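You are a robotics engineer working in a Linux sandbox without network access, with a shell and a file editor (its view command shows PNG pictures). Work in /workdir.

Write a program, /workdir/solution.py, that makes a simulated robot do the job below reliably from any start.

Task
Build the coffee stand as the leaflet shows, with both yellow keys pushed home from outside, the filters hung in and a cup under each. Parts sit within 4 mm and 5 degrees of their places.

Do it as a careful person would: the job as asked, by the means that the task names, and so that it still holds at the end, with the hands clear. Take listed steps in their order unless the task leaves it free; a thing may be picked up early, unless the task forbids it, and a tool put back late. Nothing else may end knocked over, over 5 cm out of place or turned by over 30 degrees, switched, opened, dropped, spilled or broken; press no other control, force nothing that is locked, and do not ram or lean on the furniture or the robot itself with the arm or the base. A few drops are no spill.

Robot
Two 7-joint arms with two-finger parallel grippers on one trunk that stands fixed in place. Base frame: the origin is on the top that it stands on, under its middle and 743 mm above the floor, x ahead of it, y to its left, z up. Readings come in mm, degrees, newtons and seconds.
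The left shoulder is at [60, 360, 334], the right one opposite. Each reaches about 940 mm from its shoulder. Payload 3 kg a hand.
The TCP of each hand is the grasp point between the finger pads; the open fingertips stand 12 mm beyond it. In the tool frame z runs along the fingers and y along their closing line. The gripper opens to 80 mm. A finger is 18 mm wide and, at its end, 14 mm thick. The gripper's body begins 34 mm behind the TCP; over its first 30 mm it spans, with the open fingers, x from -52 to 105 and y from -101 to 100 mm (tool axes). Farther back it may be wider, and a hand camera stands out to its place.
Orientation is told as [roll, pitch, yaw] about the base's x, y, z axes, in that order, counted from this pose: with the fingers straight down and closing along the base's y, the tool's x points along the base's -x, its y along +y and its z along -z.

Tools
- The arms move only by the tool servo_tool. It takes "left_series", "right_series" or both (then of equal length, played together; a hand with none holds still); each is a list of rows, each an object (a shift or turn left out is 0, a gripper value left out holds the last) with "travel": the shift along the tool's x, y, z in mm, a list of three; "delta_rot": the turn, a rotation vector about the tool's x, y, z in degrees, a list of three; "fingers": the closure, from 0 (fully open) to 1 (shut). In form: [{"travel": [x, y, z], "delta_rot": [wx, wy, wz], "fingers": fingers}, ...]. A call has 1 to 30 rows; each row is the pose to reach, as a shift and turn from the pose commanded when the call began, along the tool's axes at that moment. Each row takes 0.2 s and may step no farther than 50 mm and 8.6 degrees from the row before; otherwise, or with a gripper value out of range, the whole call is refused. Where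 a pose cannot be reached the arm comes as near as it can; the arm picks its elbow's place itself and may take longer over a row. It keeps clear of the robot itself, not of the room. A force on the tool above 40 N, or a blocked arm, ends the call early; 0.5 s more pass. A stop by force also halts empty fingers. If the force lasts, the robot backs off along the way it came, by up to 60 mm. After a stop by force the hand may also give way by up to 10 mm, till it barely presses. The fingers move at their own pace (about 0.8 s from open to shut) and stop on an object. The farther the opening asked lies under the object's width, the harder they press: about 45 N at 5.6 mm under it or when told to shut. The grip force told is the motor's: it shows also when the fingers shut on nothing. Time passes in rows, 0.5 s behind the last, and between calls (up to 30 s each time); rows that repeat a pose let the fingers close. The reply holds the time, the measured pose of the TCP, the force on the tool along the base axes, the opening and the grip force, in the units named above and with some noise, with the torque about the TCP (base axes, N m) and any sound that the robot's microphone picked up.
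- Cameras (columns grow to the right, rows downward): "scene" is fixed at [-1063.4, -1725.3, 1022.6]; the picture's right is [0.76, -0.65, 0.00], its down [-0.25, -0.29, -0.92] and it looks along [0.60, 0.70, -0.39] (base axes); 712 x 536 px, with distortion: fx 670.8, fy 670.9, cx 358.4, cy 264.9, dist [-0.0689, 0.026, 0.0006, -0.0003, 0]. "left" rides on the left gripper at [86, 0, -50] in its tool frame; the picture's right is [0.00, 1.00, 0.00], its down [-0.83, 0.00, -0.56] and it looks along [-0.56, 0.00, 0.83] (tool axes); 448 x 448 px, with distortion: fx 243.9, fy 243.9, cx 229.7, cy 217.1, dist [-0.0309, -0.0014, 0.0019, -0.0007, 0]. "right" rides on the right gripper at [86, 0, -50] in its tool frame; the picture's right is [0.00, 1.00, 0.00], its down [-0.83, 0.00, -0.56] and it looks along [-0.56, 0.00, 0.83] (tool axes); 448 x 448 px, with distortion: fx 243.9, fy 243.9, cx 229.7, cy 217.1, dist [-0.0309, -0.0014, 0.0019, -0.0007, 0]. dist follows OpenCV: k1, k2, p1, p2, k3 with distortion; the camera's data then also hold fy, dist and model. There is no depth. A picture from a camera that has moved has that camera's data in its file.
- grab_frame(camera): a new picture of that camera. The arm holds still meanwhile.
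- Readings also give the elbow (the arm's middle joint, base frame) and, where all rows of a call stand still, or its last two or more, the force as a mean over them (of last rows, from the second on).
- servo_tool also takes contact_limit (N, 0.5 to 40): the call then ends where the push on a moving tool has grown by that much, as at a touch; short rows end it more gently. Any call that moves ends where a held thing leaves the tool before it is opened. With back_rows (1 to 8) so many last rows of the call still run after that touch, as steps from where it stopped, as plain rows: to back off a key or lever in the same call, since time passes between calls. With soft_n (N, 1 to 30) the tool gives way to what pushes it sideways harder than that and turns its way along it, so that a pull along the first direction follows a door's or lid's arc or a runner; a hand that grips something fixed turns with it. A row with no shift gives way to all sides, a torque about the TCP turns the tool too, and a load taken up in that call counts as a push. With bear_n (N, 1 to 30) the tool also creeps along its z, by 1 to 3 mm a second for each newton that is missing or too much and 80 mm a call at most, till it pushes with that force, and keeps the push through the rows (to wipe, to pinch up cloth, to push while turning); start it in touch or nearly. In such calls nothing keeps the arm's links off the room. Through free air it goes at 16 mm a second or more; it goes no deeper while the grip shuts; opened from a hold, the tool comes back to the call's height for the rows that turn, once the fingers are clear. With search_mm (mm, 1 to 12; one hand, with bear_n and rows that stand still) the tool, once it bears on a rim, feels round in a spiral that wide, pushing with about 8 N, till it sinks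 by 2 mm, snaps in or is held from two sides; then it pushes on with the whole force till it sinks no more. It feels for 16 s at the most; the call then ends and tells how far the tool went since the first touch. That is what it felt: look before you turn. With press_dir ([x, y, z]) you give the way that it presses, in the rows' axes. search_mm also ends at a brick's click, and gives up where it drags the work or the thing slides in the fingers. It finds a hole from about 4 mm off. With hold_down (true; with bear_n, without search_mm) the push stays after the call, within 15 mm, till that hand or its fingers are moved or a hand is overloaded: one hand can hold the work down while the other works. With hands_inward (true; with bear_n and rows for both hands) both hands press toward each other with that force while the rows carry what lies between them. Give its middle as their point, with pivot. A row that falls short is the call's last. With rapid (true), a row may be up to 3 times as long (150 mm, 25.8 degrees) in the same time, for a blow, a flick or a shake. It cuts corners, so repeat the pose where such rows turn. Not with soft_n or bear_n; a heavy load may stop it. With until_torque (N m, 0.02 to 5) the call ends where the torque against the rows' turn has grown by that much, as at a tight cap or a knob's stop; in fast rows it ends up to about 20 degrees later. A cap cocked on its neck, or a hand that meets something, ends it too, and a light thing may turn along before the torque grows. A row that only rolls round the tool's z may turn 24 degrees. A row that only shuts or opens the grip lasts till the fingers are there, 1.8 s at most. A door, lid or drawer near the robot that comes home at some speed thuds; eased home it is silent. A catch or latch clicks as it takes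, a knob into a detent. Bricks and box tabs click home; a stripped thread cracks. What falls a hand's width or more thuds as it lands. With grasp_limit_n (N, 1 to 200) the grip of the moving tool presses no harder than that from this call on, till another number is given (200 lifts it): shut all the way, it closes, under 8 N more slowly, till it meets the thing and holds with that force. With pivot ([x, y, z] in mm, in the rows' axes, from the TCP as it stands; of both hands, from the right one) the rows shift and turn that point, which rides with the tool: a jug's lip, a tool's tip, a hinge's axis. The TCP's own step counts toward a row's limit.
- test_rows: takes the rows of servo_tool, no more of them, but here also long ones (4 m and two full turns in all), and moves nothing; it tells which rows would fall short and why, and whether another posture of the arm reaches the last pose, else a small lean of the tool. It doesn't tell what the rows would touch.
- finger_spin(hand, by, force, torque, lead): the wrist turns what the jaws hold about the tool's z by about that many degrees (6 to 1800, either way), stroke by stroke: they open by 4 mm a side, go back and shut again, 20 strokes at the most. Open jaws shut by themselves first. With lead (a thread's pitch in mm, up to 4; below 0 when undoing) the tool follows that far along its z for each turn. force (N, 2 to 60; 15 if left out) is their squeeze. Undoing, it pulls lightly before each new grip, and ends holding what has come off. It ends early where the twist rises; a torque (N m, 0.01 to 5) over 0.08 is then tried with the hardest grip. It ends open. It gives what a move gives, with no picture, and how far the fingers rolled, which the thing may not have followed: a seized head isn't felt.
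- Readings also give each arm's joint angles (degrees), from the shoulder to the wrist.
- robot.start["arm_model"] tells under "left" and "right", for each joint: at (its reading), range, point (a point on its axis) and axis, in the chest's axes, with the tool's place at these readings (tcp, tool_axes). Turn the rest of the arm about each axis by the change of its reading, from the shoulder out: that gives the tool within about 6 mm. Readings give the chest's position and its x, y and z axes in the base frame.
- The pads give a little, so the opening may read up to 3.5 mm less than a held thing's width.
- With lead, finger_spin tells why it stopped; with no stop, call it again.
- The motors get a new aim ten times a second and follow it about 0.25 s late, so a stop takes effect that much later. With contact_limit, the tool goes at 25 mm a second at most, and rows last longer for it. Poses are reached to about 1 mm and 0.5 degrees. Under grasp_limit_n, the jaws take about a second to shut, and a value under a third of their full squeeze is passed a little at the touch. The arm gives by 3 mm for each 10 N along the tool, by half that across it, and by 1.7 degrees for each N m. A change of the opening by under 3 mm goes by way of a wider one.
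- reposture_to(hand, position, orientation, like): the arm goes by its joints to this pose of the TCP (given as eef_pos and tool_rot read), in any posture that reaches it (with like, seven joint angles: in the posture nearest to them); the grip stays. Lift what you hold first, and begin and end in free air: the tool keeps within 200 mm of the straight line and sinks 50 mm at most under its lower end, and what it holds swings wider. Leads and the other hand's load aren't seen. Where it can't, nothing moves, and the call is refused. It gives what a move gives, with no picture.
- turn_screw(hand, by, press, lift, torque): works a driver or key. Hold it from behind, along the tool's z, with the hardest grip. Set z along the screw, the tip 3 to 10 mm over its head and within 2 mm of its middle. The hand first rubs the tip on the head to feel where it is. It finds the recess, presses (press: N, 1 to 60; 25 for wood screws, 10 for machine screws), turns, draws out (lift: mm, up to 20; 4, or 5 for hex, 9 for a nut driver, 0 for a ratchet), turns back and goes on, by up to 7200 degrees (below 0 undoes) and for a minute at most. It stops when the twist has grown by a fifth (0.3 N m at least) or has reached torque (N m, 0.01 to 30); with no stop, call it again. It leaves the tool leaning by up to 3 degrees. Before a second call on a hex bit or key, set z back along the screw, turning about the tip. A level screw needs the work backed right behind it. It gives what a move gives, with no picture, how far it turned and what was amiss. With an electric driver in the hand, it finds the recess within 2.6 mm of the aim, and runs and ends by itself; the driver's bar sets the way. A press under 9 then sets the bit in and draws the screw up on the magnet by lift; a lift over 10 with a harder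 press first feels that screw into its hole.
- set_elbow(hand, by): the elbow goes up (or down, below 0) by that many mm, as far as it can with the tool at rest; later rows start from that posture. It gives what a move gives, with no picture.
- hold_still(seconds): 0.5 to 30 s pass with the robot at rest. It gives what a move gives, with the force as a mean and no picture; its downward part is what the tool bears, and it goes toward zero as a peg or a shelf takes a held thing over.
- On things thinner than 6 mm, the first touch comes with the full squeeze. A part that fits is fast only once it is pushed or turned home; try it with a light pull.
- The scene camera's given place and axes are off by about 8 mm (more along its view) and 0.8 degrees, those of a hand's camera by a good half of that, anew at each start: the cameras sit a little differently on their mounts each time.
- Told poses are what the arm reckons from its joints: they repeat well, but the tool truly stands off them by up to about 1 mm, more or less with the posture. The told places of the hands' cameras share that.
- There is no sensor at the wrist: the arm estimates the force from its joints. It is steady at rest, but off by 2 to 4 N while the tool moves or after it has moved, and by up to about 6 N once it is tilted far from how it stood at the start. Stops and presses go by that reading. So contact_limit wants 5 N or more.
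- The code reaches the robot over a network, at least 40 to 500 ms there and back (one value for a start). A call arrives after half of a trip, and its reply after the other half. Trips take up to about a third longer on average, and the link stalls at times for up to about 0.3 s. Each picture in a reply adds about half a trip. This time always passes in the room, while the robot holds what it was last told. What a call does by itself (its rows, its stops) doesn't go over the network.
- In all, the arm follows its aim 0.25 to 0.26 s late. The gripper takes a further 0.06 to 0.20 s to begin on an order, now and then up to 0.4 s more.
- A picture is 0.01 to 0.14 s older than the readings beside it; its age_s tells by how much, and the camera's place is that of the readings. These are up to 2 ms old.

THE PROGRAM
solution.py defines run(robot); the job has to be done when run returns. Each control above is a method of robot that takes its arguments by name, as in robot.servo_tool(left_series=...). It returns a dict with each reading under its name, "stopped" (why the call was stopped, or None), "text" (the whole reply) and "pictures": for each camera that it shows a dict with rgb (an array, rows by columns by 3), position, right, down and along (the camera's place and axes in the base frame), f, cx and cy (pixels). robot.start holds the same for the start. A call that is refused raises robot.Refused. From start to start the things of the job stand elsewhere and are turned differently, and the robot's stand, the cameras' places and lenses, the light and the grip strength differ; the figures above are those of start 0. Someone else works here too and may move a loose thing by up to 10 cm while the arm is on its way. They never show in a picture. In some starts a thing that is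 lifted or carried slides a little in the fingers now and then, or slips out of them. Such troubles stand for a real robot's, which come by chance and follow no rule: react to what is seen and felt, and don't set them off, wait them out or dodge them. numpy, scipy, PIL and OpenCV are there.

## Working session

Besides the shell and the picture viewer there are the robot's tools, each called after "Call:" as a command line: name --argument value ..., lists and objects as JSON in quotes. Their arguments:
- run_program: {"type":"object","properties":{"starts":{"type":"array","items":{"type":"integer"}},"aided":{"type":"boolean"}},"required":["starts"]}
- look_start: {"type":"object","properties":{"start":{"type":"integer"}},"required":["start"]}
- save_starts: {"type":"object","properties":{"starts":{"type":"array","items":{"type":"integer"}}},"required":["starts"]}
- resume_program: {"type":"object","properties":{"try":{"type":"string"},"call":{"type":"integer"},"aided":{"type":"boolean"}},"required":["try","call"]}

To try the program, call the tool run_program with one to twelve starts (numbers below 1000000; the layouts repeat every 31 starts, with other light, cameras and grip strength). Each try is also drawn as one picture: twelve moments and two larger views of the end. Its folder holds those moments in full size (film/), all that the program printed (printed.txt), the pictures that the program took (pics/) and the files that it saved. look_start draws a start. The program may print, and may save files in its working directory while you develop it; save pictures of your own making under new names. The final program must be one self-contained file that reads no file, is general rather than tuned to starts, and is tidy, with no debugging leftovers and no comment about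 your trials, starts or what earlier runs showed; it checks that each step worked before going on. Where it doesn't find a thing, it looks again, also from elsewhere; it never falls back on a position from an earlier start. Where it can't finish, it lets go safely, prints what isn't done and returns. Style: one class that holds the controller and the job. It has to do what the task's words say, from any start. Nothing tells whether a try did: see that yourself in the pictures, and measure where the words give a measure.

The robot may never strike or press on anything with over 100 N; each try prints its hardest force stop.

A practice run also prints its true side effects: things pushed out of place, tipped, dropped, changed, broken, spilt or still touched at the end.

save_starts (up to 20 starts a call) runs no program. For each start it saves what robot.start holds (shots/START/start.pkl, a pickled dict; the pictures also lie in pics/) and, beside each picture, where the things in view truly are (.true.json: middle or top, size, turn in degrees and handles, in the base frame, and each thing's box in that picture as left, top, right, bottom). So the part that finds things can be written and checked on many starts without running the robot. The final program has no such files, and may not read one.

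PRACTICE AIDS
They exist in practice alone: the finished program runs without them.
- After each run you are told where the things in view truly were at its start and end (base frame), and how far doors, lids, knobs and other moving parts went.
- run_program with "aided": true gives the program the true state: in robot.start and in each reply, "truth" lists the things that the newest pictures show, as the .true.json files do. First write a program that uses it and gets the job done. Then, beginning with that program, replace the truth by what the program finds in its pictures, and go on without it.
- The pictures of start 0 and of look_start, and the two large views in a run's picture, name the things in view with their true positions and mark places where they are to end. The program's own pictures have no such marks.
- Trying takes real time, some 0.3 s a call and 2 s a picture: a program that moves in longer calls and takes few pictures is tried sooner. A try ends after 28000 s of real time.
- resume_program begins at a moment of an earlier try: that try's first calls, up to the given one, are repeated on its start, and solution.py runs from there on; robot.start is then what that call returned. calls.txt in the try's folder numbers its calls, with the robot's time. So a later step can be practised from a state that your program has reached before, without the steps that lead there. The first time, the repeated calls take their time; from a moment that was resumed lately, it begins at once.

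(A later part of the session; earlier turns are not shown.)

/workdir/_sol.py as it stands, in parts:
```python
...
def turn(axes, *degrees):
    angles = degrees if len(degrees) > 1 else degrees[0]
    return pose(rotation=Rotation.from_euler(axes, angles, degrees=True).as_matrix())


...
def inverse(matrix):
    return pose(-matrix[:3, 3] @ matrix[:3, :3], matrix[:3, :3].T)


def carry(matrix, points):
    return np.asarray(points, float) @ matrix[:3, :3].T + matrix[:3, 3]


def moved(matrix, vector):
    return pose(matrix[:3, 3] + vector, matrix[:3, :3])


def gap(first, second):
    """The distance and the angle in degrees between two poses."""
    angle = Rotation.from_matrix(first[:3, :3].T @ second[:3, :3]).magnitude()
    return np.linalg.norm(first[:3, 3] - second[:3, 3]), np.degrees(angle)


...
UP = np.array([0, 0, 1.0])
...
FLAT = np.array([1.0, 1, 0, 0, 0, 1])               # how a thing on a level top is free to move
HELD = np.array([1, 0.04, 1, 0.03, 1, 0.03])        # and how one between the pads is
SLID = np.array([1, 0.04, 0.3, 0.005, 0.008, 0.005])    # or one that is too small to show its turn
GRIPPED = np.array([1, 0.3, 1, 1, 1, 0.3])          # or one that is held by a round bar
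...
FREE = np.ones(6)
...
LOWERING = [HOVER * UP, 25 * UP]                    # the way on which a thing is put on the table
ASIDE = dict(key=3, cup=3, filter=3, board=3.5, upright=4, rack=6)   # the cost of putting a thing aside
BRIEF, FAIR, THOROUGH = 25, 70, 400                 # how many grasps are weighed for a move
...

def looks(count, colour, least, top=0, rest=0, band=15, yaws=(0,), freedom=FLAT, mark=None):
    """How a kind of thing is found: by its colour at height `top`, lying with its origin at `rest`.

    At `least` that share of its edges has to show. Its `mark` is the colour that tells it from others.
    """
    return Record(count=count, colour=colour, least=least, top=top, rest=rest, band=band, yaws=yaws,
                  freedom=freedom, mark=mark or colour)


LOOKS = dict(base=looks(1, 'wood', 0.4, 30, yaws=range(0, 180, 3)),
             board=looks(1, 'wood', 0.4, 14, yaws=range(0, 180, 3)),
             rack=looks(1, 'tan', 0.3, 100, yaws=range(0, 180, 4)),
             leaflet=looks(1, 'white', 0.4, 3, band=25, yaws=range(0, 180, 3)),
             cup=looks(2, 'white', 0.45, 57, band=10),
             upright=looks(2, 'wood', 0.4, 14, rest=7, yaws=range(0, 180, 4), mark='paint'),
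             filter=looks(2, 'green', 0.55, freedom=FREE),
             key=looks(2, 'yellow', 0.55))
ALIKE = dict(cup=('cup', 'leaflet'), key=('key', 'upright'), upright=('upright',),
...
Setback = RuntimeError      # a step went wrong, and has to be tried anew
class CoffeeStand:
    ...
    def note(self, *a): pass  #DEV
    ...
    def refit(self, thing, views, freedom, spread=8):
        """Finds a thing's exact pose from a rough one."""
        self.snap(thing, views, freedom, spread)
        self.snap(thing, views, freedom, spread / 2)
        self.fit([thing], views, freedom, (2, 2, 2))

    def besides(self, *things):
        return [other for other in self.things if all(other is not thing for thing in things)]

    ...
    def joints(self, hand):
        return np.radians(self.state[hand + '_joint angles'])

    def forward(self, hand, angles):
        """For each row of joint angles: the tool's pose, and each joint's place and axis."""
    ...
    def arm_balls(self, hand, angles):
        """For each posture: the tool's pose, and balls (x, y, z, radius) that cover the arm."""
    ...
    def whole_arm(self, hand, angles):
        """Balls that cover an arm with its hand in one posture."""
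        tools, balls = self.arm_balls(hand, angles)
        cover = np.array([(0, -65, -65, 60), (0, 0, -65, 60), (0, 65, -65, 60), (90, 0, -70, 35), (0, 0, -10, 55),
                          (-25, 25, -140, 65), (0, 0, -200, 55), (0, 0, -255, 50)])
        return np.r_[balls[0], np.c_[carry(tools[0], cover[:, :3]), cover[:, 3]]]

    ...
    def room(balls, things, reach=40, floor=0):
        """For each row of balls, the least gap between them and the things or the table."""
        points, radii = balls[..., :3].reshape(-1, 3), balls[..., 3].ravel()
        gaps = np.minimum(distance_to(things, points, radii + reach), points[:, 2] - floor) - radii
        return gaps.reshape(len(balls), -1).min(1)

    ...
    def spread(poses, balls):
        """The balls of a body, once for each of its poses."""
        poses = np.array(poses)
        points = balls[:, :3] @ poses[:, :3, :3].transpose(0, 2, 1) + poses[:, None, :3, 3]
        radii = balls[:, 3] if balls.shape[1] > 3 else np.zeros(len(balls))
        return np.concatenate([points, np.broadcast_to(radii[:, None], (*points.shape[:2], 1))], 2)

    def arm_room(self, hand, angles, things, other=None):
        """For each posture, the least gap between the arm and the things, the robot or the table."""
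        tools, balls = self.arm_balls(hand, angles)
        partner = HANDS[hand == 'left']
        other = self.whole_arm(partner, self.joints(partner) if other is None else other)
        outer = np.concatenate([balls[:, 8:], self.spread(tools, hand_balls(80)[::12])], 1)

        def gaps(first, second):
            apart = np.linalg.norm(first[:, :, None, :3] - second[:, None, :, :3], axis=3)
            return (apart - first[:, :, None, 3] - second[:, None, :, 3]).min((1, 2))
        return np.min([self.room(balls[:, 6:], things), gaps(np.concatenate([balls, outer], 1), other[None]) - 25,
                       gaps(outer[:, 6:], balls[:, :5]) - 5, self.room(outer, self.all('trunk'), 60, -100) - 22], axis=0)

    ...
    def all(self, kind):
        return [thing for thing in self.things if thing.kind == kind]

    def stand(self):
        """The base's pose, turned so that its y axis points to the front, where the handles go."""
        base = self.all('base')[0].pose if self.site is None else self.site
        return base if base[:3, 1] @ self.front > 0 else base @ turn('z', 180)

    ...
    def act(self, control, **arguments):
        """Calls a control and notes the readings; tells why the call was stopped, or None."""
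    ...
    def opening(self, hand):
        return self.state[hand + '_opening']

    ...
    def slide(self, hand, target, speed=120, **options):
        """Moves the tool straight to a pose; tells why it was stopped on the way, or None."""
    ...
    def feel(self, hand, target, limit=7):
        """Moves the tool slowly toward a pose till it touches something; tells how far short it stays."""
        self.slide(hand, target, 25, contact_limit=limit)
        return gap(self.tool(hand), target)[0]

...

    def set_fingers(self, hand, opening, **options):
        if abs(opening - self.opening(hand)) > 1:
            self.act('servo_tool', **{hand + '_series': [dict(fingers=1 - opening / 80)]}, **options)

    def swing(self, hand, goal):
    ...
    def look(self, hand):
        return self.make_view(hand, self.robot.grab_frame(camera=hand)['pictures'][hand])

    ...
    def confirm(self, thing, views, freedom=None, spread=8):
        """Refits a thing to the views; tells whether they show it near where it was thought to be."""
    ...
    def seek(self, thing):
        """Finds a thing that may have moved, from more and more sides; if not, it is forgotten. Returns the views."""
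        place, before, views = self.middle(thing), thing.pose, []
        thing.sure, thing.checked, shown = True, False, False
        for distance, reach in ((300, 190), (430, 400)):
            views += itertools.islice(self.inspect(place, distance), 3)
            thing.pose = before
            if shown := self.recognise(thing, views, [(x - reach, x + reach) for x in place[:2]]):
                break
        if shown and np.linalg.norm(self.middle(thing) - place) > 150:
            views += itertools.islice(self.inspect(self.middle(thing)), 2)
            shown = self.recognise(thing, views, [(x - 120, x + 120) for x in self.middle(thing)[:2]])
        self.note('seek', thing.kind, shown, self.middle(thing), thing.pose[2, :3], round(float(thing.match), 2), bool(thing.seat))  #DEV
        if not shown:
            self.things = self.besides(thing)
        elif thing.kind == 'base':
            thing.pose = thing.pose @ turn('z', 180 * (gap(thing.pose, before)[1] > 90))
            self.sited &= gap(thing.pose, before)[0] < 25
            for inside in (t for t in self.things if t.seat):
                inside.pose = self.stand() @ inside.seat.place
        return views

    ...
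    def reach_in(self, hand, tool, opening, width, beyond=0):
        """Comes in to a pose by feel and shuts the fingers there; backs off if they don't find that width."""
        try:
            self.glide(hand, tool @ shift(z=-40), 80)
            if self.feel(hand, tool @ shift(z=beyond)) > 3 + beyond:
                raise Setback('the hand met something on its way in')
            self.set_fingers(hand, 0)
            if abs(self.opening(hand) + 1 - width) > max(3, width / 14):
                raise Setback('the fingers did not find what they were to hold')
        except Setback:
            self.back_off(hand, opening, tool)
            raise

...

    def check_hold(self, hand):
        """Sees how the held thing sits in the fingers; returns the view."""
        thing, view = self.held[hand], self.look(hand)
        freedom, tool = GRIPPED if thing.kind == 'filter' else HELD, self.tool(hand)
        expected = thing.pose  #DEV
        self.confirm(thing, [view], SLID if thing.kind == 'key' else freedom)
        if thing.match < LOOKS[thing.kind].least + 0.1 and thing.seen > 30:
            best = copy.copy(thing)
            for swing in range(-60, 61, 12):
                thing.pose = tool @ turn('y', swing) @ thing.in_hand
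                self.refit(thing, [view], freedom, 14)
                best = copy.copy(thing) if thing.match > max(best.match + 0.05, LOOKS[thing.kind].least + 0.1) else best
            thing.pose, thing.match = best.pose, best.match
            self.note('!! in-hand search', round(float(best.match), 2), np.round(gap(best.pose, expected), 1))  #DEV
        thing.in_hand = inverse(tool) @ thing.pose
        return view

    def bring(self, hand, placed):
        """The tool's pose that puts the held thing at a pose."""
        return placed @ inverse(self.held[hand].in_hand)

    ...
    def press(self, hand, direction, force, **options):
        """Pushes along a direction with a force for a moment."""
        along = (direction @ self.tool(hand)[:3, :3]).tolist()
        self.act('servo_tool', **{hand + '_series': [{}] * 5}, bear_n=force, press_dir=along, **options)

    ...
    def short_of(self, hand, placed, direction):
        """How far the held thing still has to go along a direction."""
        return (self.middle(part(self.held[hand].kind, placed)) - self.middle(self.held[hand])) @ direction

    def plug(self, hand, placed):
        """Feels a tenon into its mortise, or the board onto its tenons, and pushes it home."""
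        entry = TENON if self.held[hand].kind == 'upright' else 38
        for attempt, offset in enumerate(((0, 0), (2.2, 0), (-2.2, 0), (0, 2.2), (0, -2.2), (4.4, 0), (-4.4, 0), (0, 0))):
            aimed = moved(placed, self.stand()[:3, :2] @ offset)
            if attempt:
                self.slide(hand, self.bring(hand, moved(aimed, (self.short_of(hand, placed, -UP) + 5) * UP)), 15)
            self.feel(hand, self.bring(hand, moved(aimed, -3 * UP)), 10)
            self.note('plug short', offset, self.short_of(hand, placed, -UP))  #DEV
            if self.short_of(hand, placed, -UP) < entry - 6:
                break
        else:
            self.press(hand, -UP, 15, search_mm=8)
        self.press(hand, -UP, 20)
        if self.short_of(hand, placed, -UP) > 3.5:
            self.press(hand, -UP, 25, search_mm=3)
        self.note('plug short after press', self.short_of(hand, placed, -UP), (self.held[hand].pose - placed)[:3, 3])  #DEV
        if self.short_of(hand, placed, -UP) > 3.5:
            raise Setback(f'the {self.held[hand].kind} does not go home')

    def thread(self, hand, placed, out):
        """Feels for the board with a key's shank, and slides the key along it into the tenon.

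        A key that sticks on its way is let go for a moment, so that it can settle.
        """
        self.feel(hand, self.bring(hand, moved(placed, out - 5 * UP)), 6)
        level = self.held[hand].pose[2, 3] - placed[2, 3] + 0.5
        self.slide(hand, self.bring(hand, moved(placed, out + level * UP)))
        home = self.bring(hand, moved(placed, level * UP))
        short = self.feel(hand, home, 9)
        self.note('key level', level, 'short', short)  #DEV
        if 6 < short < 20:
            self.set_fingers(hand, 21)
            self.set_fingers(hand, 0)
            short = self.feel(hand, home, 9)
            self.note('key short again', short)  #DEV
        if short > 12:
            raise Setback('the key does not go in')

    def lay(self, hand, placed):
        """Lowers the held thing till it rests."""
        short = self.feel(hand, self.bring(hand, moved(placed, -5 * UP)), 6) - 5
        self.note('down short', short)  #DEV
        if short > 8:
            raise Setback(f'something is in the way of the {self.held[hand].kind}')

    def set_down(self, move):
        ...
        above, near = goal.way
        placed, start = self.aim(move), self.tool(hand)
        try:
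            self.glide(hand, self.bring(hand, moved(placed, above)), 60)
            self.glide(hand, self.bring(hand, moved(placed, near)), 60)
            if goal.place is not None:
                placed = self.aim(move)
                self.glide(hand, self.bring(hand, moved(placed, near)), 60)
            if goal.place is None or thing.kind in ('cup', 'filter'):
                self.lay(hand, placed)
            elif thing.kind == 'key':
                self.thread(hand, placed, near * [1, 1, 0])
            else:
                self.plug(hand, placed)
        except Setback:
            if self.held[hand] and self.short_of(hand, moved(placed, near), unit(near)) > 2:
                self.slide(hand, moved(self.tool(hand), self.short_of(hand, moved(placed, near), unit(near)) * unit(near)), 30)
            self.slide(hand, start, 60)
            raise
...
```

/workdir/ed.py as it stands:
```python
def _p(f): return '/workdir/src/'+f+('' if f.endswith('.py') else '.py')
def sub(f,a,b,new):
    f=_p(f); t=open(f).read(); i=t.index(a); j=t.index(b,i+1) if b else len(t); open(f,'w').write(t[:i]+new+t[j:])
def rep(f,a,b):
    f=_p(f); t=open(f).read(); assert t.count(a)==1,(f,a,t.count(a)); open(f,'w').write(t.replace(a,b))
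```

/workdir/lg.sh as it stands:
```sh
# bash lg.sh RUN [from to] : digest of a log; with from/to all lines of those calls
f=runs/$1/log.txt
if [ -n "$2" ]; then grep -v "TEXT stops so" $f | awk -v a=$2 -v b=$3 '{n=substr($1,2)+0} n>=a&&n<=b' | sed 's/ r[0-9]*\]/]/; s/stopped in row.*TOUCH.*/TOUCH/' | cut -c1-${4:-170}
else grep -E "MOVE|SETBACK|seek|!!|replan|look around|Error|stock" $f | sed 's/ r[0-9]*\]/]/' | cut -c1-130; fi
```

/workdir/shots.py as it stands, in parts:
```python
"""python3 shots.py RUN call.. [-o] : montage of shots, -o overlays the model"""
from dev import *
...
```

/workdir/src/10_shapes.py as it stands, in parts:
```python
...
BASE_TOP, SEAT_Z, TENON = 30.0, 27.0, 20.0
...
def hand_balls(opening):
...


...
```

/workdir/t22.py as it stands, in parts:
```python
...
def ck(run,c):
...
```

```bash
cd /workdir && cp -r src /tmp/src_ctx8a && cat ed.py && cat > /tmp/e1.py <<'EOF'
import sys; sys.path.insert(0,'/workdir')
from ed import *
# usual in-hand match
rep('20_class','''def looks(count, colour, least, top=0, rest=0, band=15, yaws=(0,), freedom=FLAT, mark=None):
    """How a kind of thing is found: by its colour at height `top`, lying with its origin at `rest`.

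    At `least` that share of its edges has to show. Its `mark` is the colour that tells it from others.
    """
    return Record(count=count, colour=colour, least=least, top=top, rest=rest, band=band, yaws=yaws,
                  freedom=freedom, mark=mark or colour)
''','''def looks(count, colour, least, top=0, rest=0, band=15, yaws=(0,), freedom=FLAT, mark=None, held=0.7):
    """How a kind of thing is found: by its colour at height `top`, lying with its origin at `rest`.

    At `least` that share of its edges has to show, and as a rule the share `held` shows in the hand.
    Its `mark` is the colour that tells it from others.
    """
    return Record(count=count, colour=colour, least=least, top=top, rest=rest, band=band, yaws=yaws,
                  freedom=freedom, mark=mark or colour, held=held)
''')
rep('20_class',"yaws=range(0, 180, 4), mark='paint'),","yaws=range(0, 180, 4), mark='paint', held=0.82),")
rep('20_class',"filter=looks(2, 'green', 0.55, freedom=FREE),","filter=looks(2, 'green', 0.55, freedom=FREE, held=0.5),")
rep('20_class',"key=looks(2, 'yellow', 0.55))","key=looks(2, 'yellow', 0.55, held=0.65))")
rep('20_class',"ASIDE = dict(","""AROUND = [(0, 0)] + [carry(turn('z', way), (far, 0, 0))[:2]     # the places at which an opening is felt for
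                     for far, first in ((2.2, 0), (3.9, 30), (4.5, 0)) for way in range(first, 360, 60)]
ASIDE = dict(""")
sub('85_hands','    def check_hold(self, hand):','    def bring(self','''    def check_hold(self, hand):
        """Sees how the held thing sits in the fingers; it may have slid down and swung. Returns the view."""
        thing, view, tool = self.held[hand], self.look(hand), self.tool(hand)
        freedom, looks = GRIPPED if thing.kind == 'filter' else HELD, LOOKS[thing.kind]
        expected = thing.pose  #DEV
        self.confirm(thing, [view], SLID if thing.kind == 'key' else freedom)
        if thing.match < looks.held and thing.seen > 30:
            best, down = copy.copy(thing), tool[2, 1] * tool[:3, 1] - UP
            for drop, swing in itertools.product((0, 8, 16), sorted(range(-60, 61, 12), key=abs)):
                thing.pose = moved(tool @ turn('y', swing) @ thing.in_hand, drop * down)
                self.refit(thing, [view], freedom, 12)
                if thing.match > max(best.match + 0.06, looks.least + 0.05) and thing.seen > best.seen / 2:
                    best = copy.copy(thing)
            thing.pose, thing.match = best.pose, best.match
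            self.note('!! in-hand search', round(float(best.match), 2), np.round(gap(best.pose, expected), 1))  #DEV
        thing.in_hand = inverse(tool) @ thing.pose
        return view

''')
sub('85_hands','    def plug(self, hand, placed):','    def thread(self','''    def sink(self, hand, placed, limit, depth, places=AROUND):
        """Lowers the held thing by feel, at place after place, till it comes within `depth` of its seat."""
        for attempt, offset in enumerate(places):
            aimed = moved(placed, self.stand()[:3, :2] @ offset)
            if attempt:
                self.slide(hand, moved(self.tool(hand), 6 * UP), 30)
                self.slide(hand, self.bring(hand, moved(aimed, self.short_of(hand, placed, -UP) * UP)), 30)
            self.feel(hand, self.bring(hand, moved(aimed, -4 * UP)), limit)
            self.note('sink short', np.round(offset, 1), self.short_of(hand, placed, -UP))  #DEV
            if self.short_of(hand, placed, -UP) < depth:
                return
        raise Setback(f'the {self.held[hand].kind} does not go in')

    def plug(self, hand, placed):
        """Feels a tenon into its mortise, or the board onto its tenons, and pushes it home."""
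        self.sink(hand, placed, 10, (TENON if self.held[hand].kind == 'upright' else 38) - 6)
        self.press(hand, -UP, 20)
        if self.short_of(hand, placed, -UP) > 3.5:
            self.press(hand, -UP, 25, search_mm=3)
        self.note('plug short after press', self.short_of(hand, placed, -UP), (self.held[hand].pose - placed)[:3, 3])  #DEV
        if self.short_of(hand, placed, -UP) > 3.5:
            raise Setback(f'the {self.held[hand].kind} does not go home')

''')
rep('85_hands','''            if goal.place is None or thing.kind in ('cup', 'filter'):
                self.lay(hand, placed)
            elif thing.kind == 'key':''','''            if goal.place is None or thing.kind == 'cup':
                self.lay(hand, placed)
            elif thing.kind == 'filter':
                self.sink(hand, placed, 6, 8, AROUND[:13])
            elif thing.kind == 'key':''')
# the base: shut firmly, lower slowly
rep('85_hands','''            self.set_fingers(hand, 0)
            if abs(self.opening(hand) + 1 - width)''','''            if self.set_fingers(hand, 0):
                self.set_fingers(hand, 0)
            if abs(self.opening(hand) + 1 - width)''')
rep('70_move','''    def set_fingers(self, hand, opening, **options):
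        if abs(opening - self.opening(hand)) > 1:
            self.act('servo_tool', **{hand + '_series': [dict(fingers=1 - opening / 80)]}, **options)
''','''    def set_fingers(self, hand, opening):
        """Opens or shuts the fingers; tells why they were stopped, or None."""
        if abs(opening - self.opening(hand)) <= 1:
            return None
        return self.act('servo_tool', **{hand + '_series': [dict(fingers=1 - opening / 80)]})
''')
# seek keeps the way round of things that look the same from both ends
rep('80_look','''        if not shown:
            self.things = self.besides(thing)
        elif thing.kind == 'base':
            thing.pose = thing.pose @ turn('z', 180 * (gap(thing.pose, before)[1] > 90))
            self.sited''','''        if thing.kind in ('base', 'rack'):      # they look the same from both sides
            thing.pose = thing.pose @ turn('z', 180 * (gap(thing.pose, before)[1] > 90))
        if not shown:
            self.things = self.besides(thing)
        elif thing.kind == 'base':
            self.sited''')
rep('50_arm',"other[None]) - 25,","other[None]) - 36,")
EOF
python3 /tmp/e1.py; grep -n "set_fingers" src/*.py; bash lg.sh 016_start21 | head -70
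```

```text
def _p(f): return '/workdir/src/'+f+('' if f.endswith('.py') else '.py')
def sub(f,a,b,new):
    f=_p(f); t=open(f).read(); i=t.index(a); j=t.index(b,i+1) if b else len(t); open(f,'w').write(t[:i]+new+t[j:])
def rep(f,a,b):
    f=_p(f); t=open(f).read(); assert t.count(a)==1,(f,a,t.count(a)); open(f,'w').write(t.replace(a,b))
src/70_move.py:25:        self.set_fingers(hand, self.grip[hand])
src/70_move.py:55:    def set_fingers(self, hand, opening):
src/70_move.py:102:            self.set_fingers(hand, opening)
src/85_hands.py:10:            if self.set_fingers(hand, 0):
src/85_hands.py:11:                self.set_fingers(hand, 0)
src/85_hands.py:20:        self.set_fingers(hand, opening)
src/85_hands.py:133:            self.set_fingers(hand, 21)
src/85_hands.py:134:            self.set_fingers(hand, 0)
[35 47s] stock [('base', array([ 275., -193.,   15.]), 0.93), ('board', array([325.,  62.,   7.]), 0.95), ('rack', array([ 253., -
[35 47s] MOVE board left to None False [546.1 262.    0. ] cost 4.6 w 38
[56 92s] MOVE key right to None False [ 548.4 -551.7    0. ] cost 5.9 w 20
[78 128s] MOVE base left to None False [322.6 -13.    0. ] cost 0.2 w 43
[103 181s] seek base True [322.2 -13.8  15. ] [ 0. -0.  1.] 0.88 False
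[103 181s] MOVE upright right to None False [152.  227.8   7. ] cost 8.8 w 50
[119 212s] SETBACK holding something is in the way of the upright
[124 222s] !! in-hand search 0.89 [13.5  0.5]
[131 232s] MOVE upright right to None False [ 411.3 -800.8    7. ] cost 7.7 w 50
[147 261s] SETBACK holding the upright has slid in the fingers
[156 274s] MOVE upright right to -1 True [ 322.1 -138.8   10. ] cost 1.8 w 50
[160 282s] !! stopped right [ 35.6  10.4  -1.9 119.6 -13.2  53.6 -27.8] [ 66.6  24.8  12.9 120.2  -9.7  47.9  -1.5]
[162 283s] !! stopped right [ 29.5  12.   -4.8 104.9 -10.9  64.5 -40.2] [ 66.6  24.8  12.9 120.2  -9.7  47.9  -1.5]
[164 285s] !! stopped right [ 32.1   6.3  -2.7 117.8 -12.4  58.3 -33.5] [ 66.6  24.8  12.9 120.2  -9.7  47.9  -1.5]
[166 286s] !! stopped right [ 31.3   1.4  -2.9 120.  -12.1  59.6 -37.1] [ 66.6  24.8  12.9 120.2  -9.7  47.9  -1.5]
[166 286s] SETBACK no free way for the right arm
[166 286s] MOVE upright right to -1 True [ 322.1 -138.8   10. ] cost 3.7 w 50
[167 286s] !! stopped right [ 31.3   1.4  -2.9 120.  -12.1  59.6 -37.1] [ 66.6  24.8  12.9 120.2  -9.7  47.9  -1.5]
[169 290s] !! stopped right [ 25.1 -26.6  -4.5 136.7 -13.3  69.4 -46. ] [ 66.6  24.8  12.9 120.2  -9.7  47.9  -1.5]
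[171 292s] !! stopped right [ 55.1 -19.7  14.5 156.6   0.8  54.  -19.8] [ 66.6  24.8  12.9 120.2  -9.7  47.9  -1.5]
[173 294s] !! stopped right [ 47.4  -9.    9.1 152.2  -6.4  47.4 -26.5] [ 66.6  24.8  12.9 120.2  -9.7  47.9  -1.5]
[173 294s] SETBACK no free way for the right arm
[173 294s] MOVE upright right to -1 True [ 322.1 -138.8   10. ] cost 5.6 w 50
[174 294s] !! stopped right [ 47.4  -9.    9.1 152.2  -6.4  47.4 -26.5] [ 66.6  24.8  12.9 120.2  -9.7  47.9  -1.5]
[176 299s] !! stopped right [ 56.7   7.1  20.6 138.5  -6.6  46.9  -5.2] [ 66.6  24.8  12.9 120.2  -9.7  47.9  -1.5]
[178 301s] !! stopped right [ 50.9   7.7  16.2 139.1  -9.2  45.2 -13.2] [ 66.6  24.8  12.9 120.2  -9.7  47.9  -1.5]
[181 304s] !! stopped right [ 37.   -2.4   6.3 120.9  -8.2  62.4 -16.6] [ 66.6  24.8  12.9 120.2  -9.7  47.9  -1.5]
[181 304s] SETBACK no free way for the right arm
[181 304s] MOVE upright right to -1 True [ 322.1 -138.8   10. ] cost 7.5 w 50
[182 304s] !! stopped right [ 37.   -2.4   6.3 120.9  -8.2  62.4 -16.6] [ 66.6  24.8  12.9 120.2  -9.7  47.9  -1.5]
[184 309s] !! stopped right [ 29.   -8.2 -21.8 122.9 -18.4  31.3 -43.9] [ 66.6  24.8  12.9 120.2  -9.7  47.9  -1.5]
[186 310s] !! stopped right [ 28.9 -12.  -17.7 125.3 -20.7  29.4 -31.8] [ 66.6  24.8  12.9 120.2  -9.7  47.9  -1.5]
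[188 313s] !! stopped right [ 33.3   3.5  -4.9 114.1 -33.4  31.7  -4.4] [ 66.6  24.8  12.9 120.2  -9.7  47.9  -1.5]
[188 313s] SETBACK no free way for the right arm
[188 313s] MOVE upright right to -1 True [ 322.1 -138.8   10. ] cost 9.4 w 50
[189 313s] !! stopped right [ 33.3   3.5  -4.9 114.1 -33.4  31.7  -4.4] [ 66.6  24.8  12.9 120.2  -9.7  47.9  -1.5]
[191 321s] !! stopped right [ 31.2  -2.9  -6.2 116.2 -28.2  34.  -13. ] [ 66.6  24.8  12.9 120.2  -9.7  47.9  -1.5]
[193 323s] !! stopped right [ 47.1  10.5  14.7 129.6 -10.   51.5 -18.8] [ 66.6  24.8  12.9 120.2  -9.7  47.9  -1.5]
[195 326s] !! stopped right [ 40.8 -17.6   9.7 139.6  -4.7  67.2 -35.6] [ 66.6  24.8  12.9 120.2  -9.7  47.9  -1.5]
[195 326s] SETBACK no free way for the right arm
[195 326s] MOVE upright right to None False [146.  260.6   7. ] cost 11.1 w 50
[216 365s] MOVE upright right to -1 True [ 322.1 -138.8   10. ] cost 4.0 w 50
[249 415s] MOVE upright right to 1 True [322.3 111.2  10. ] cost 4.4 w 50
[290 510s] SETBACK holding the upright does not go home
[296 516s] SETBACK holding the upright has slid in the fingers
[308 536s] MOVE upright left to 1 True [322.3 111.2  10. ] cost 1.8 w 50
[337 583s] MOVE cup left to -1 True [322.1 -65.8  27. ] cost 0.4 w 55.5
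[363 627s] MOVE cup right to 1 True [322.2  38.2  27. ] cost 0.6 w 55.5
[388 666s] MOVE board left to -1 True [322.2 -13.8 200. ] cost 0.3 w 38
[415 707s] MOVE key right to 1 True [322.3 118.2 214. ] cost 0.2 w 16
[441 746s] MOVE key right to -1 True [ 322.1 -145.8  214. ] cost 1.7 w 16
[465 778s] MOVE key right pinch cost 0.2 w 34
[475 798s] MOVE key left pinch cost 0.2 w 34
[487 825s] MOVE filter right to -1 False [322.1 -65.8 214. ] cost 6.5 w 13.5
[516 886s] MOVE filter right to -1 True [322.1 -65.8 214. ] cost 0.9 w 13.5
[537 915s] MOVE rack right to None False [ 334.8 -484.5    0. ] cost 11.0 w 38
[556 952s] MOVE filter right to 1 False [322.2  38.2 214. ] cost 5.0 w 13.5
[584 1000s] MOVE filter right to 1 True [322.2  38.2 214. ] cost 0.6 w 13.5
[601 1028s] !! in-hand search 0.52 [0. 0.]
[604 1032s] !! in-hand search 0.49 [0. 0.]
[610 1042s] MOVE rack right to None True [ 253.4 -578.    -0. ] cost 1.6 w 38
[621 1060s] SETBACK the rack slipped out of the fingers
[632 1075s] seek rack True [ 334.4 -484.4   50.3] [0. 0. 1.] 0.91 False
[632 1075s] MOVE rack right to None True [ 253.4 -578.    -0. ] cost 2.4 w 38
[644 1096s] SETBACK the rack slipped out of the fingers
[659 1120s] seek rack True [ 280.4 -556.4   50. ] [ 0. -0.  1.] 0.94 False
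[659 1120s] MOVE rack right to None True [ 269.4 -578.    -0. ] cost 9.1 w 38
```

```bash
cd /workdir && bash lg.sh 016_start21 156 162 330; bash lg.sh 016_start21 195 203 200; bash lg.sh 016_start21 610 660 200 | grep -v "look\|CHECK"; cat > /tmp/t.py <<'EOF'
import sys; sys.path.insert(0,'/workdir')
from t22 import *
job=ck('016_start21',156)
q=np.radians([66.6,24.8,12.9,120.2,-9.7,47.9,-1.5])
print(np.degrees(job.joints('left')), job.forward('right',q)[0][0].round(2))
print(job.arm_room('right',q[None],[]))
tools,balls=job.arm_balls('right',q[None]); other=job.whole_arm('left',job.joints('left'))
outer=np.concatenate([balls,job.spread(tools,hand_balls(80)[::12])],1)[0]
d=np.linalg.norm(outer[:,None,:3]-other[None,:,:3],axis=2)-outer[:,None,3]-other[None,:,3]
i,j=np.unravel_index(d.argmin(),d.shape); print(d.min(),i,j,outer[i],other[j])
print(job.room(outer[None,8:],job.all('trunk'),60,-100))
EOF
python3 /tmp/t.py
```

```text
[156 274s]   look r
[156 274s] confirm upright 0.9 261 [0.7 0. ]
[156 274s] set upright True [0.7 0. ]
[156 274s]     truth [([163.0, 138.0, 7.0], 88.0, 90), ([524.0, -711.0, 7.0], 54.0, 90)] [([322.0, -14.0, 15.0], -90.0)] mine [([162.7, 148.6, 7.0], 88), ([524.4, -710.2, 7.0], 54)]
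[156 274s] CHECKPOINT 156
[156 274s] MOVE upright right to -1 True [ 322.1 -138.8   10. ] cost 1.8 w 50
[157 278s]   repos r dq=1 [ 532.3 -635.6  166.1] F [ 0.4  1.7 -1.5] op 73.4 
[158 280s]   repos r dq=4 [ 593.1 -514.1  371. ] F [ 0.6 -0.1 -0.8] op 73.4 
[159 282s]   repos r dq=2 [542.2 -69.2 237.2] F [ 0.2 -0.3 -0.7] op 73.4 
[160 282s]   reposture_to right REFUSED it found no way there; nothing moved
[160 282s] !! stopped right [ 35.6  10.4  -1.9 119.6 -13.2  53.6 -27.8] [ 66.6  24.8  12.9 120.2  -9.7  47.9  -1.5]
[161 283s]   repos r dq=1 [ 625.5 -130.1  319.5] F [-0.1 -0.5  0.6] op 73.4 
[162 283s]   reposture_to right REFUSED it found no way there; nothing moved
[162 283s] !! stopped right [ 29.5  12.   -4.8 104.9 -10.9  64.5 -40.2] [ 66.6  24.8  12.9 120.2  -9.7  47.9  -1.5]
[195 326s]   reposture_to right REFUSED it found no way there; nothing moved
[195 326s] !! stopped right [ 40.8 -17.6   9.7 139.6  -4.7  67.2 -35.6] [ 66.6  24.8  12.9 120.2  -9.7  47.9  -1.5]
[195 326s] SETBACK no free way for the right arm
[195 326s] CHECKPOINT 195
[195 326s] MOVE upright right to None False [146.  260.6   7. ] cost 11.1 w 50
[196 334s]   repos r dq=1 [306.8  15.3 239.6] F [-0.6 -0.2 -0.5] op 73.4 
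[197 336s]   repos r dq=1 [249.3  79.3 169.3] F [-0.2 -0.3 -0.1] op 73.4 
[198 338s]   repos r dq=3 [161.6 124.5 103.8] F [ 1.2 -0.9  0.7] op 73.4 
[199 338s]   look r
[199 338s] confirm upright 0.79 196 [6.5 0. ]
[200 340s]   servo r  [162.  131.4  53.2] F [1.3 1.  1.5] op 73.4 
[201 343s]   servo r contac=7 [162.4 131.2  14.5] F [ 0.7 -0.4  0.5] op 73.4 
[202 344s]   servo r  [162.2 130.7  13.9] F [0.9 0.1 0.7] op 49.7 
[203 346s]   servo r contac=25 [162.  130.7  24.6] F [ 0.3 -0.5 -1.5] op 49.7 
[610 1042s] stand [('ba', 0.0, 0), ('bo', 0.82, 94)] [-1.  -0.4] 0.1
[610 1042s] confirm filter 0.82 260 [2.4 2.2]
[610 1042s] sits filter True 1.1 2.2
[610 1042s]     truth [([291.0, -67.0, 179.0], 179.0, 0), ([292.0, 39.0, 179.0], -179.0, 0)] [([322.0, -14.0, 15.0], -90.0)] mine [([289.2, 38.1, 178.7], -179), ([289.2, -65.7, 178.6], 180)]
[610 1042s] set filter True [0.6 0.1]
[610 1042s]     truth [([291.0, -67.0, 179.0], 179.0, 0), ([292.0, 39.0, 179.0], -179.0, 0)] [([322.0, -14.0, 15.0], -90.0)] mine [([289.3, 38.3, 178.7], 180), ([289.2, -65.7, 178.6], 180)]
[610 1042s] MOVE rack right to None True [ 253.4 -578.    -0. ] cost 1.6 w 38
[611 1044s]   servo r  [246.5  49.  317.9] F [ 0.8 -0.1 -0.9] op 60.5 
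[612 1046s]   repos r dq=0 [ 413.3 -131.1  258.5] F [-0.2 -0.1 -0.6] op 60.5 
[613 1048s]   repos r dq=8 [ 446.8 -353.7  206.1] F [ 0.2  0.6 -0.2] op 60.5 
[614 1049s]   repos r dq=2 [ 360.1 -538.9  163.9] F [1.4 0.6 0.3] op 60.5 
[615 1049s] confirm rack 0.91 284 [0.3 0.2]
[616 1051s]   servo r  [ 345.8 -507.9  126.4] F [-0.1  0.4  0.3] op 60.5 
[617 1054s]   servo r contac=7 [ 334.  -484.1   96.4] F [-0.1  0.3  0.5] op 60.5 
[618 1055s]   servo r  [ 334.1 -484.4   96.5] F [0.8 0.2 0.8] op 36.0 
[619 1056s]   servo r contac=25 [ 333.7 -483.9  106.4] F [ 0.1  0.6 -2.5] op 36.0 
[621 1060s]   servo r  [ 334.  -484.6  186.6] F [ 0.8 -0.7 -0.9] op 36.0 
[621 1060s] SETBACK the rack slipped out of the fingers
[622 1061s]   servo r  [ 334.  -484.5  186.6] F [ 0.5  0.2 -0.7] op 79.9 
[623 1063s]   repos r dq=2 [ 379.7 -460.8  204.4] F [-0.3  0.3 -0.2] op 79.9 
[624 1065s]   repos r dq=0 [ 429.2 -419.7  232.1] F [-0.5 -1.1  0.3] op 79.9 
[626 1067s]   repos r dq=1 [ 397.1 -476.   234.3] F [-0.7  0.4 -0.7] op 79.9 
[627 1069s]   repos r dq=1 [ 357.1 -522.4  234.9] F [0.5 0.2 0.5] op 79.9 
[628 1071s]   repos r dq=1 [ 314.1 -556.7  234.1] F [-0.6  0.4  0.1] op 79.9 
[629 1073s]   repos r dq=2 [ 268.7 -580.2  231.5] F [-0.5 -0.8 -0.7] op 79.9 
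[631 1075s]   repos r dq=4 [ 427.6 -516.9  241.4] F [-0.5  1.8 -0.9] op 79.9 
[632 1075s] confirm rack 0.91 577 [0.7 0.4]
[632 1075s] seek rack True [ 334.4 -484.4   50.3] [0. 0. 1.] 0.91 False
[632 1075s]     truth [([335.0, -485.0, 50.0], -64.0, 0)] [([322.0, -14.0, 15.0], -90.0)] mine [([334.4, -484.4, 50.3], -154)]
[632 1075s] MOVE rack right to None True [ 253.4 -578.    -0. ] cost 2.4 w 38
[633 1077s]   servo r  [ 427.2 -517.3  241.5] F [-0.5  1.1 -0.9] op 60.1 
[634 1079s]   repos r dq=0 [ 386.9 -525.5  195.9] F [0.1 0.4 0.7] op 60.1 
[635 1082s]   repos r dq=1 [ 360.6 -537.5  164.4] F [ 1.2  0.2 -0.8] op 60.1 
[636 1082s] confirm rack 0.91 271 [1.7 0.2]
[637 1084s]   servo r  [ 346.7 -506.2  127.5] F [-0.8  0.2 -0.2] op 60.1 
[638 1086s]   servo r contac=7 [ 335.  -483.4   96.5] F [-0.3  0.1  0.1] op 60.1 
[639 1088s]   servo r  [ 334.7 -483.    96.7] F [0.3 0.2 0.1] op 36.0 
[640 1089s]   servo r contac=25 [ 334.8 -482.8  106.8] F [-0.8  0.8 -3.7] op 36.0 
[641 1091s]   servo r  [ 334.5 -483.6  186.9] F [ 0.7  0.9 -3.9] op 36.0 
[644 1096s]   servo r  [ 254.  -577.9  186.5] F [ 0.7 -0.9  0.2] op 36.0 
[644 1096s] SETBACK the rack slipped out of the fingers
[645 1098s]   servo r  [ 254.  -577.9  186.5] F [ 1.1 -0.6  0.1] op 79.6 
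[646 1100s]   repos r dq=1 [ 368.  -556.1  231.3] F [-0.7  0.1  0.3] op 79.6 
[648 1102s]   repos r dq=2 [ 368.  -556.5  451. ] F [-0.8  0.8 -0.2] op 79.6 
[649 1104s]   repos r dq=3 [ 244.5 -604.4  245. ] F [-0.3  1.5 -0.1] op 79.6 
[650 1107s]   repos r dq=3 [ 126.1 -624.3  270. ] F [-0.5  0.1 -1.3] op 79.6 
[651 1109s]   repos r dq=1 [ 140.6 -599.1  451.6] F [ 1.2 -0.2 -0.5] op 79.6 
[652 1111s]   repos r dq=2 [ 141.1 -599.   231.7] F [ 0.1 -0.9  1.3] op 79.6 
[654 1112s]   repos r dq=1 [ 141.9 -599.6  301.9] F [-0.4 -0.7  0.1] op 79.6 
[655 1114s]   repos r dq=3 [ 116.7 -568.4  189.8] F [ 0.1 -0.3  0.1] op 79.6 
[656 1116s]   repos r dq=1 [ 190.2 -570.2  185. ] F [ 1.   0.4 -0.1] op 79.6 
[657 1118s]   repos r dq=0 [ 276.2 -625.   328.7] F [ 0.1  1.1 -0.1] op 79.6 
[658 1120s]   repos r dq=1 [ 276.8 -624.4  259.2] F [0.1 0.6 0.6] op 79.6 
[659 1120s] confirm rack 0.15 580 [0.1 0.3]
[659 1120s] seek rack True [ 280.4 -556.4   50. ] [ 0. -0.  1.] 0.94 False
[659 1120s]     truth [([280.0, -557.0, 50.0], -85.0, 0)] [([322.0, -14.0, 15.0], -90.0)] mine [([280.4, -556.4, 50.0], 5)]
[659 1120s] MOVE rack right to None True [ 269.4 -578.    -0. ] cost 9.1 w 38
[660 1128s]   servo r  [ 276.7 -624.3  259.1] F [-0.3  0.4  0.2] op 59.4 
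[-52.9 -28.1  -1.7 128.   -1.   80.  -19. ] [[ -0.04  -1.    -0.01 163.23]
 [ -0.98   0.04  -0.21 168.38]
 [  0.21   0.    -0.98 103.26]
 [  0.     0.     0.     1.  ]]
[17.45]
53.44805014071949 18 0 [133.6  227.92 223.78  27.  ] [107.83 323.85 334.1   68.  ]
[60.]
```

```bash
cd /workdir && cat t27.py t23.py; cat shots.py; bash lg.sh 016_start17 | head -40
```

```text
"""t27.py RUN kind call.. : crops around the true thing, with the model"""
from shots import *
run,kind=sys.argv[1:3]; ims=[]
for a in sys.argv[3:]:
    job,v,s=shot(run,int(a)); T=[t for t in s['truth'] or [] if KIND[t['name']]==kind and t['tilt']>20] or [t for t in s['truth'] or [] if KIND[t['name']]==kind]
    if not T: ims.append(np.zeros((420,420,3),np.uint8)); continue
    c=min((t['centre'] for t in T),key=lambda c:np.linalg.norm(c-v.tool[:3,3]))
    im=overlay(job,v,job.all(kind) if int(a)%1==0 and '-n' not in sys.argv else [],3,(c,70)); cv2.putText(im,a,(5,20),0,0.7,(0,255,255),2); ims.append(im)
mont(ims,'v/m.png',4)
"""t23.py RUN kind call.. : detect a kind in those shots"""
from shots import *
def views(run,calls):
    S=[shot(run,c) for c in calls]; job=S[0][0]
    return job,[s[1] for s in S],[t for s in S for t in s[2]['truth'] or []]
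if __name__=='__main__':
    run,kind=sys.argv[1:3]; job,V,T=views(run,map(int,sys.argv[3:])); job.chatty=True
    lost=[t for t in job.all(kind) if not t.sure] or [t for t in job.all(kind) if not t.seat]
    c=job.middle(lost[0]); job.things=job.besides(lost[0]); t0=time.time()
    f=job.detect(kind,V,1,[(x-190,x+190) for x in c[:2]],fallen=True); job.things+=f
    print('%.1fs'%(time.time()-t0),c,[(job.middle(t),t.pose[2,:3],t.match) for t in f],{(tuple(t['centre']),t['yaw'],t['tilt']) for t in T if KIND[t['name']]==kind})
    if f: c=job.middle(f[0])
    mont([overlay(job,v,f,3,(c,70)) for v in V],'v/m.png',3)
"""python3 shots.py RUN call.. [-o] : montage of shots, -o overlays the model"""
from dev import *
import glob
def shot(run,c):
    d=glob.glob(f'runs/{run}')[0]; s=pickle.load(open(f'{d}/shot{c:03d}.pkl','rb'))
    st=pickle.load(open(f'{d}/start.pkl','rb'))
    if 'arm_model' not in st: st=load(0)[0][0]['start']
    job=CoffeeStand(Record(start=st)); job.state=s['st']; job.things=s['things']; job.mount=s['mount']; job.table_tint=s['tint']
    for t in job.things: t.__dict__.setdefault('sure',True)
    job.held={h:(None if i is None else job.things[i]) for h,i in s['held'].items()}
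    return job,job.make_view(s['cam'],s['pic']),s
if __name__=='__main__':
    ims=[]; run=sys.argv[1]; ov='-o' in sys.argv; sc=1.4 if '-b' not in sys.argv else 2
    for a in sys.argv[2:]:
        if a[0]=='-': continue
        if not a.isdigit(): run=a; continue
        job,v,s=shot(run,int(a)); im=overlay(job,v,job.things if ov else [],sc); cv2.putText(im,a,(5,20),0,0.7,(0,255,255),2); ims.append(im)
    n=3 if len(ims)>4 or len(ims)==3 else 2
    if len(ims)==1: n=1
    while len(ims)%n: ims.append(ims[0]*0)
    cv2.imwrite('v/m.png',np.vstack([np.hstack(ims[i:i+n]) for i in range(0,len(ims),n)]))
[33 43s] stock [('base', array([238., -45.,  15.]), 0.86), ('board', array([361., 209.,   7.]), 0.93), ('rack', array([ 280., -383
[33 43s] MOVE cup right to None False [ 591.  -359.4    0. ] cost 4.1 w 55.5
[50 88s] MOVE key left to None False [521.5 455.4   0. ] cost 6.9 w 20
[80 135s] seek key True [521.8 449.2  11. ] [ 0. -0.  1.] 0.78 False
[80 135s] MOVE base left to None False [322.2  -8.8  -0. ] cost 0.3 w 43
[106 177s] seek base True [322.7  -8.1  15. ] [ 0. -0.  1.] 0.88 False
[106 177s] MOVE upright right to -1 True [ 323.4 -133.1   10. ] cost 2.8 w 50
[134 222s] MOVE upright left to 1 True [322.  116.9  10. ] cost 2.3 w 50
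[163 268s] MOVE cup right to 1 True [322.4  43.9  27. ] cost 0.4 w 55.5
[177 294s] SETBACK the cup slipped out of the fingers
[189 313s] seek cup True [ 616.4 -419.2   22.8] [-0.5  0.8 -0. ] 0.49 False
[189 313s] MOVE cup left to -1 True [323.  -60.1  27. ] cost 1.5 w 55.5
[225 375s] seek cup True [312.6 -60.2  55.9] [-0. -0.  1.] 0.76 True
[225 375s] MOVE cup right to None False [ 579.3 -386.6    7.7] cost 7.1 w 55.5
[252 420s] !! stopped left [-4.6  0.5 13.1 82.8 -0.9 88.8 15.1] [46.  48.1 10.6 69.   9.  50.4 26.1]
[256 425s] seek cup True [ 578.9 -381.    28.9] [-0. -0. -1.] 0.68 False
[256 425s] MOVE cup right to None False [ 590.4 -386.5   44.8] cost 19.9 w 55.5
[277 466s] MOVE cup right to None False [ 572.2 -429.9    7.7] cost 5.9 w 55.5
[290 490s] SETBACK the cup slipped out of the fingers
[316 543s] seek cup False [ 569.  -419.9   38.6] [-0.8 -0.1  0.6] 0.08 False
[348 592s] stock [('base', array([323.,  -8.,  15.]), 0.73), ('board', array([361., 209.,   7.]), 0.93), ('rack', array([ 280., -3
[348 592s] SETBACK no way to put a cup in its place
[348 592s] SETBACK no way to put a cup in its place
[348 592s] SETBACK no way to put a cup in its place
[348 592s] SETBACK no way to put a cup in its place
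[348 592s] SETBACK no way to put a cup in its place
[348 592s] SETBACK no way to put a cup in its place
[348 592s] SETBACK no way to put a cup in its place
[348 592s] SETBACK no way to put a cup in its place
[348 592s] SETBACK no way to put a cup in its place
[348 592s] SETBACK no way to put a cup in its place
[348 592s] SETBACK no way to put a cup in its place
```

```bash
cd /workdir && bash lg.sh 016_start17 177 256 | grep -E "look|truth|sits|confirm|seek" | cut -c1-200; bash lg.sh 016_start17 290 348 | grep -E "look|truth|seek" | tr '\n' ' ' | cut -c1-1200; python3 t23.py 016_start17 cup $(bash lg.sh 016_start17 178 189 | grep look | sed 's/\[\([0-9]*\).*/\1/')
```

```text
[180 297s]   look r
[182 300s]   look r
[189 313s]   look l
[189 313s] confirm cup 0.15 441 [16.8  5.5]
[189 313s] seek cup True [ 616.4 -419.2   22.8] [-0.5  0.8 -0. ] 0.49 False
[189 313s]     truth [([446.0, 6.0, 29.0], 3.0, 0), ([636.0, -421.0, 21.0], -2.0, 88)] [([322.0, -8.0, 15.0], -90.0)] mine [([446.4, 5.5, 28.9], 3), ([616.4, -419.2, 22.8
[194 330s]   look l
[194 330s] confirm cup 0.7 248 [2.1 0.7]
[204 346s]   look l
[204 346s] confirm cup 0.69 285 [5.3 2.8]
[207 349s]   look l
[207 349s] confirm cup 0.75 285 [0. 0.]
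[213 356s]   look l
[213 356s] confirm cup 0.88 248 [4.1 5.4]
[213 356s] sits cup True 3.0 5.4
[213 356s]     truth [([312.0, -58.0, 56.0], 176.0, 0), ([636.0, -421.0, 21.0], -2.0, 88)] [([322.0, -8.0, 15.0], -90.0)] mine [([315.5, -58.3, 56.7], 176), ([616.4, -419
[213 356s]     truth [([312.0, -58.0, 56.0], 176.0, 0), ([636.0, -421.0, 21.0], -2.0, 88)] [([322.0, -8.0, 15.0], -90.0)] mine [([315.5, -58.3, 56.7], 176), ([616.4, -419
[216 360s]   look l
[219 364s]   look l
[225 375s]   look r
[225 375s] confirm cup 0.76 441 [2.6 4.2]
[225 375s] sits cup True 2.8 4.2
[225 375s]     truth [([312.0, -58.0, 56.0], 176.0, 0), ([636.0, -421.0, 21.0], -2.0, 88)] [([322.0, -8.0, 15.0], -90.0)] mine [([313.5, -58.9, 58.0], 176), ([616.4, -419
[225 375s] seek cup True [312.6 -60.2  55.9] [-0. -0.  1.] 0.76 True
[225 375s]     truth [([312.0, -58.0, 56.0], 176.0, 0), ([636.0, -421.0, 21.0], -2.0, 88)] [([322.0, -8.0, 15.0], -90.0)] mine [([312.6, -60.2, 55.9], -180), ([616.4, -41
[228 382s]   look r
[228 382s] confirm cup 0.46 199 [0.6 0.1]
[237 397s]   look r
[237 397s] confirm cup 0.76 170 [4.2 3.7]
[244 407s]   look r
[244 407s] confirm cup 0.51 253 [ 7.2 16.9]
[244 407s]     truth [([312.0, -58.0, 56.0], 176.0, 0), ([578.0, -381.0, 29.0], 134.0, 180)] [([322.0, -8.0, 15.0], -90.0)] mine [([312.6, -60.2, 55.9], -180), ([579.6, -
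[246 409s]   look r
[248 412s]   look r
[256 425s]   look l
[256 425s] confirm cup 0.5 465 [ 0.2 96.6]
[256 425s] seek cup True [ 578.9 -381.    28.9] [-0. -0. -1.] 0.68 False
[256 425s]     truth [([312.0, -58.0, 56.0], 176.0, 0), ([578.0, -381.0, 29.0], 134.0, 180)] [([322.0, -8.0, 15.0], -90.0)] mine [([312.6, -60.2, 55.9], -180), ([578.9, -
[293 493s]   look r [296 498s]   look r [302 511s]   look l [308 528s]   look r [311 532s]   look r [316 543s]   look l [316 543s] seek cup False [ 569.  -419.9   38.6] [-0.8 -0.1  0.6] 0.08 False [316 543s]     truth [([312.0, -58.0, 56.0], 176.0, 0), ([514.0, -95.0, 21.0], 73.0, 88)] [([322.0, -8.0, 15.0], -90.0)] mine [([312.6, -60.2, 55.9], -180), ([569.0, -419 [318 552s]   look l [321 555s]   look l [324 560s]   look l [326 562s]   look l [331 571s]   look r [333 574s]   look r [336 578s]   look r [338 580s]   look r [341 583s]   look r [344 587s]   look r [346 589s]   look r [348 592s]   look r 
    cup [(array([ 725., -205.,   29.]), array([0., 0., 1.]), 6, 0.23, 119)]
    cup [(array([ 606., -428.,   29.]), array([0., 0., 1.]), -127, 0.28, 425), (array([ 607., -412.,   29.]), array([0., 0., 1.]), 131, 0.26, 426)]
    cup []
    cup [(array([ 736., -316.,   29.]), array([-0.,  0.,  1.]), -13, 0.23, 295), (array([ 736., -315.,   29.]), array([ 0., -0.,  1.]), -43, 0.25, 297)]
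    cup [(array([ 639., -428.,   23.]), array([-0.5, -0.8, -0. ]), -53, 0.28, 263), (array([ 623., -418.,   29.]), array([-0., -0.,  1.]), 10, 0.29, 411), (array([ 617., -421.,   23.]), array([-0.5, -0.8, -0. ]), -177, 0.5, 281), (array([ 623., -424.,   29.]), array([-0., -0.,  1.]), -23, 0.29, 412), (array([ 616., -419.,   29.]), array([ 0.,  0., -1.]), 163, 0.26, 288), (array([ 630., -434.,   23.]), array([-0.5, -0.8,  0. ]), -81, 0.31, 253)]
    cup [(array([ 626., -429.,   23.]), array([-0.5, -0.8, -0. ]), -90, 0.31, 258), (array([ 637., -425.,   23.]), array([-0.5, -0.8, -0. ]), -10, 0.34, 302), (array([ 624., -417.,   29.]), array([-0., -0.,  1.]), 10, 0.29, 409), (array([ 623., -424.,   29.]), array([-0., -0.,  1.]), -23, 0.29, 411), (array([ 616., -419.,   23.]), array([-0.5,  0.8, -0. ]), 179, 0.49, 320), (array([ 625., -413.,   29.]), array([ 0., -0., -1.]), 128, 0.26, 289)]
    cup [(array([ 533., -422.,   23.]), array([-0.5,  0.8, -0. ]), 76, 0.09, 276), (array([ 535., -436.,   23.]), array([-0.5,  0.8, -0. ]), -92, 0.11, 324), (array([ 547., -431.,   23.]), array([-0.5, -0.8,  0. ]), 94, 0.12, 325), (array([ 529., -434.,   23.]), array([-0.5, -0.8,  0. ]), -103, 0.1, 275), (array([ 532., -427.,   23.]), array([-0.5, -0.8, -0. ]), 91, 0.1, 316), (array([ 532., -427.,   23.]), array([-0.5,  0.8, -0. ]), 75, 0.1, 269)]
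    cup [(array([ 402., -430.,   23.]), array([-0.5, -0.8,  0. ]), 102, 0.16, 154), (array([ 429., -435.,   23.]), array([-0.5,  0.8,  0. ]), 85, 0.11, 290), (array([ 405., -435.,   23.]), array([-0.5, -0.8, -0. ]), 0, 0.2, 210), (array([ 404., -429.,   23.]), array([-0.5,  0.8, -0. ]), 108, 0.1, 265), (array([ 408., -428.,   23.]), array([-0.5, -0.8, -0. ]), 74, 0.11, 151), (array([ 416., -436.,   23.]), array([-0.5, -0.8,  0. ]), 132, 0.09, 205)]
7.1s [ 590.16 -370.11   28.95] [(array([ 616.38, -419.24,   22.83]), array([-0.54,  0.84, -0.  ]), np.float64(0.491349291445604))] {((636.0, -421.0, 21.0), -2.0, 88), ((446.0, 6.0, 29.0), 3.0, 0)}
```

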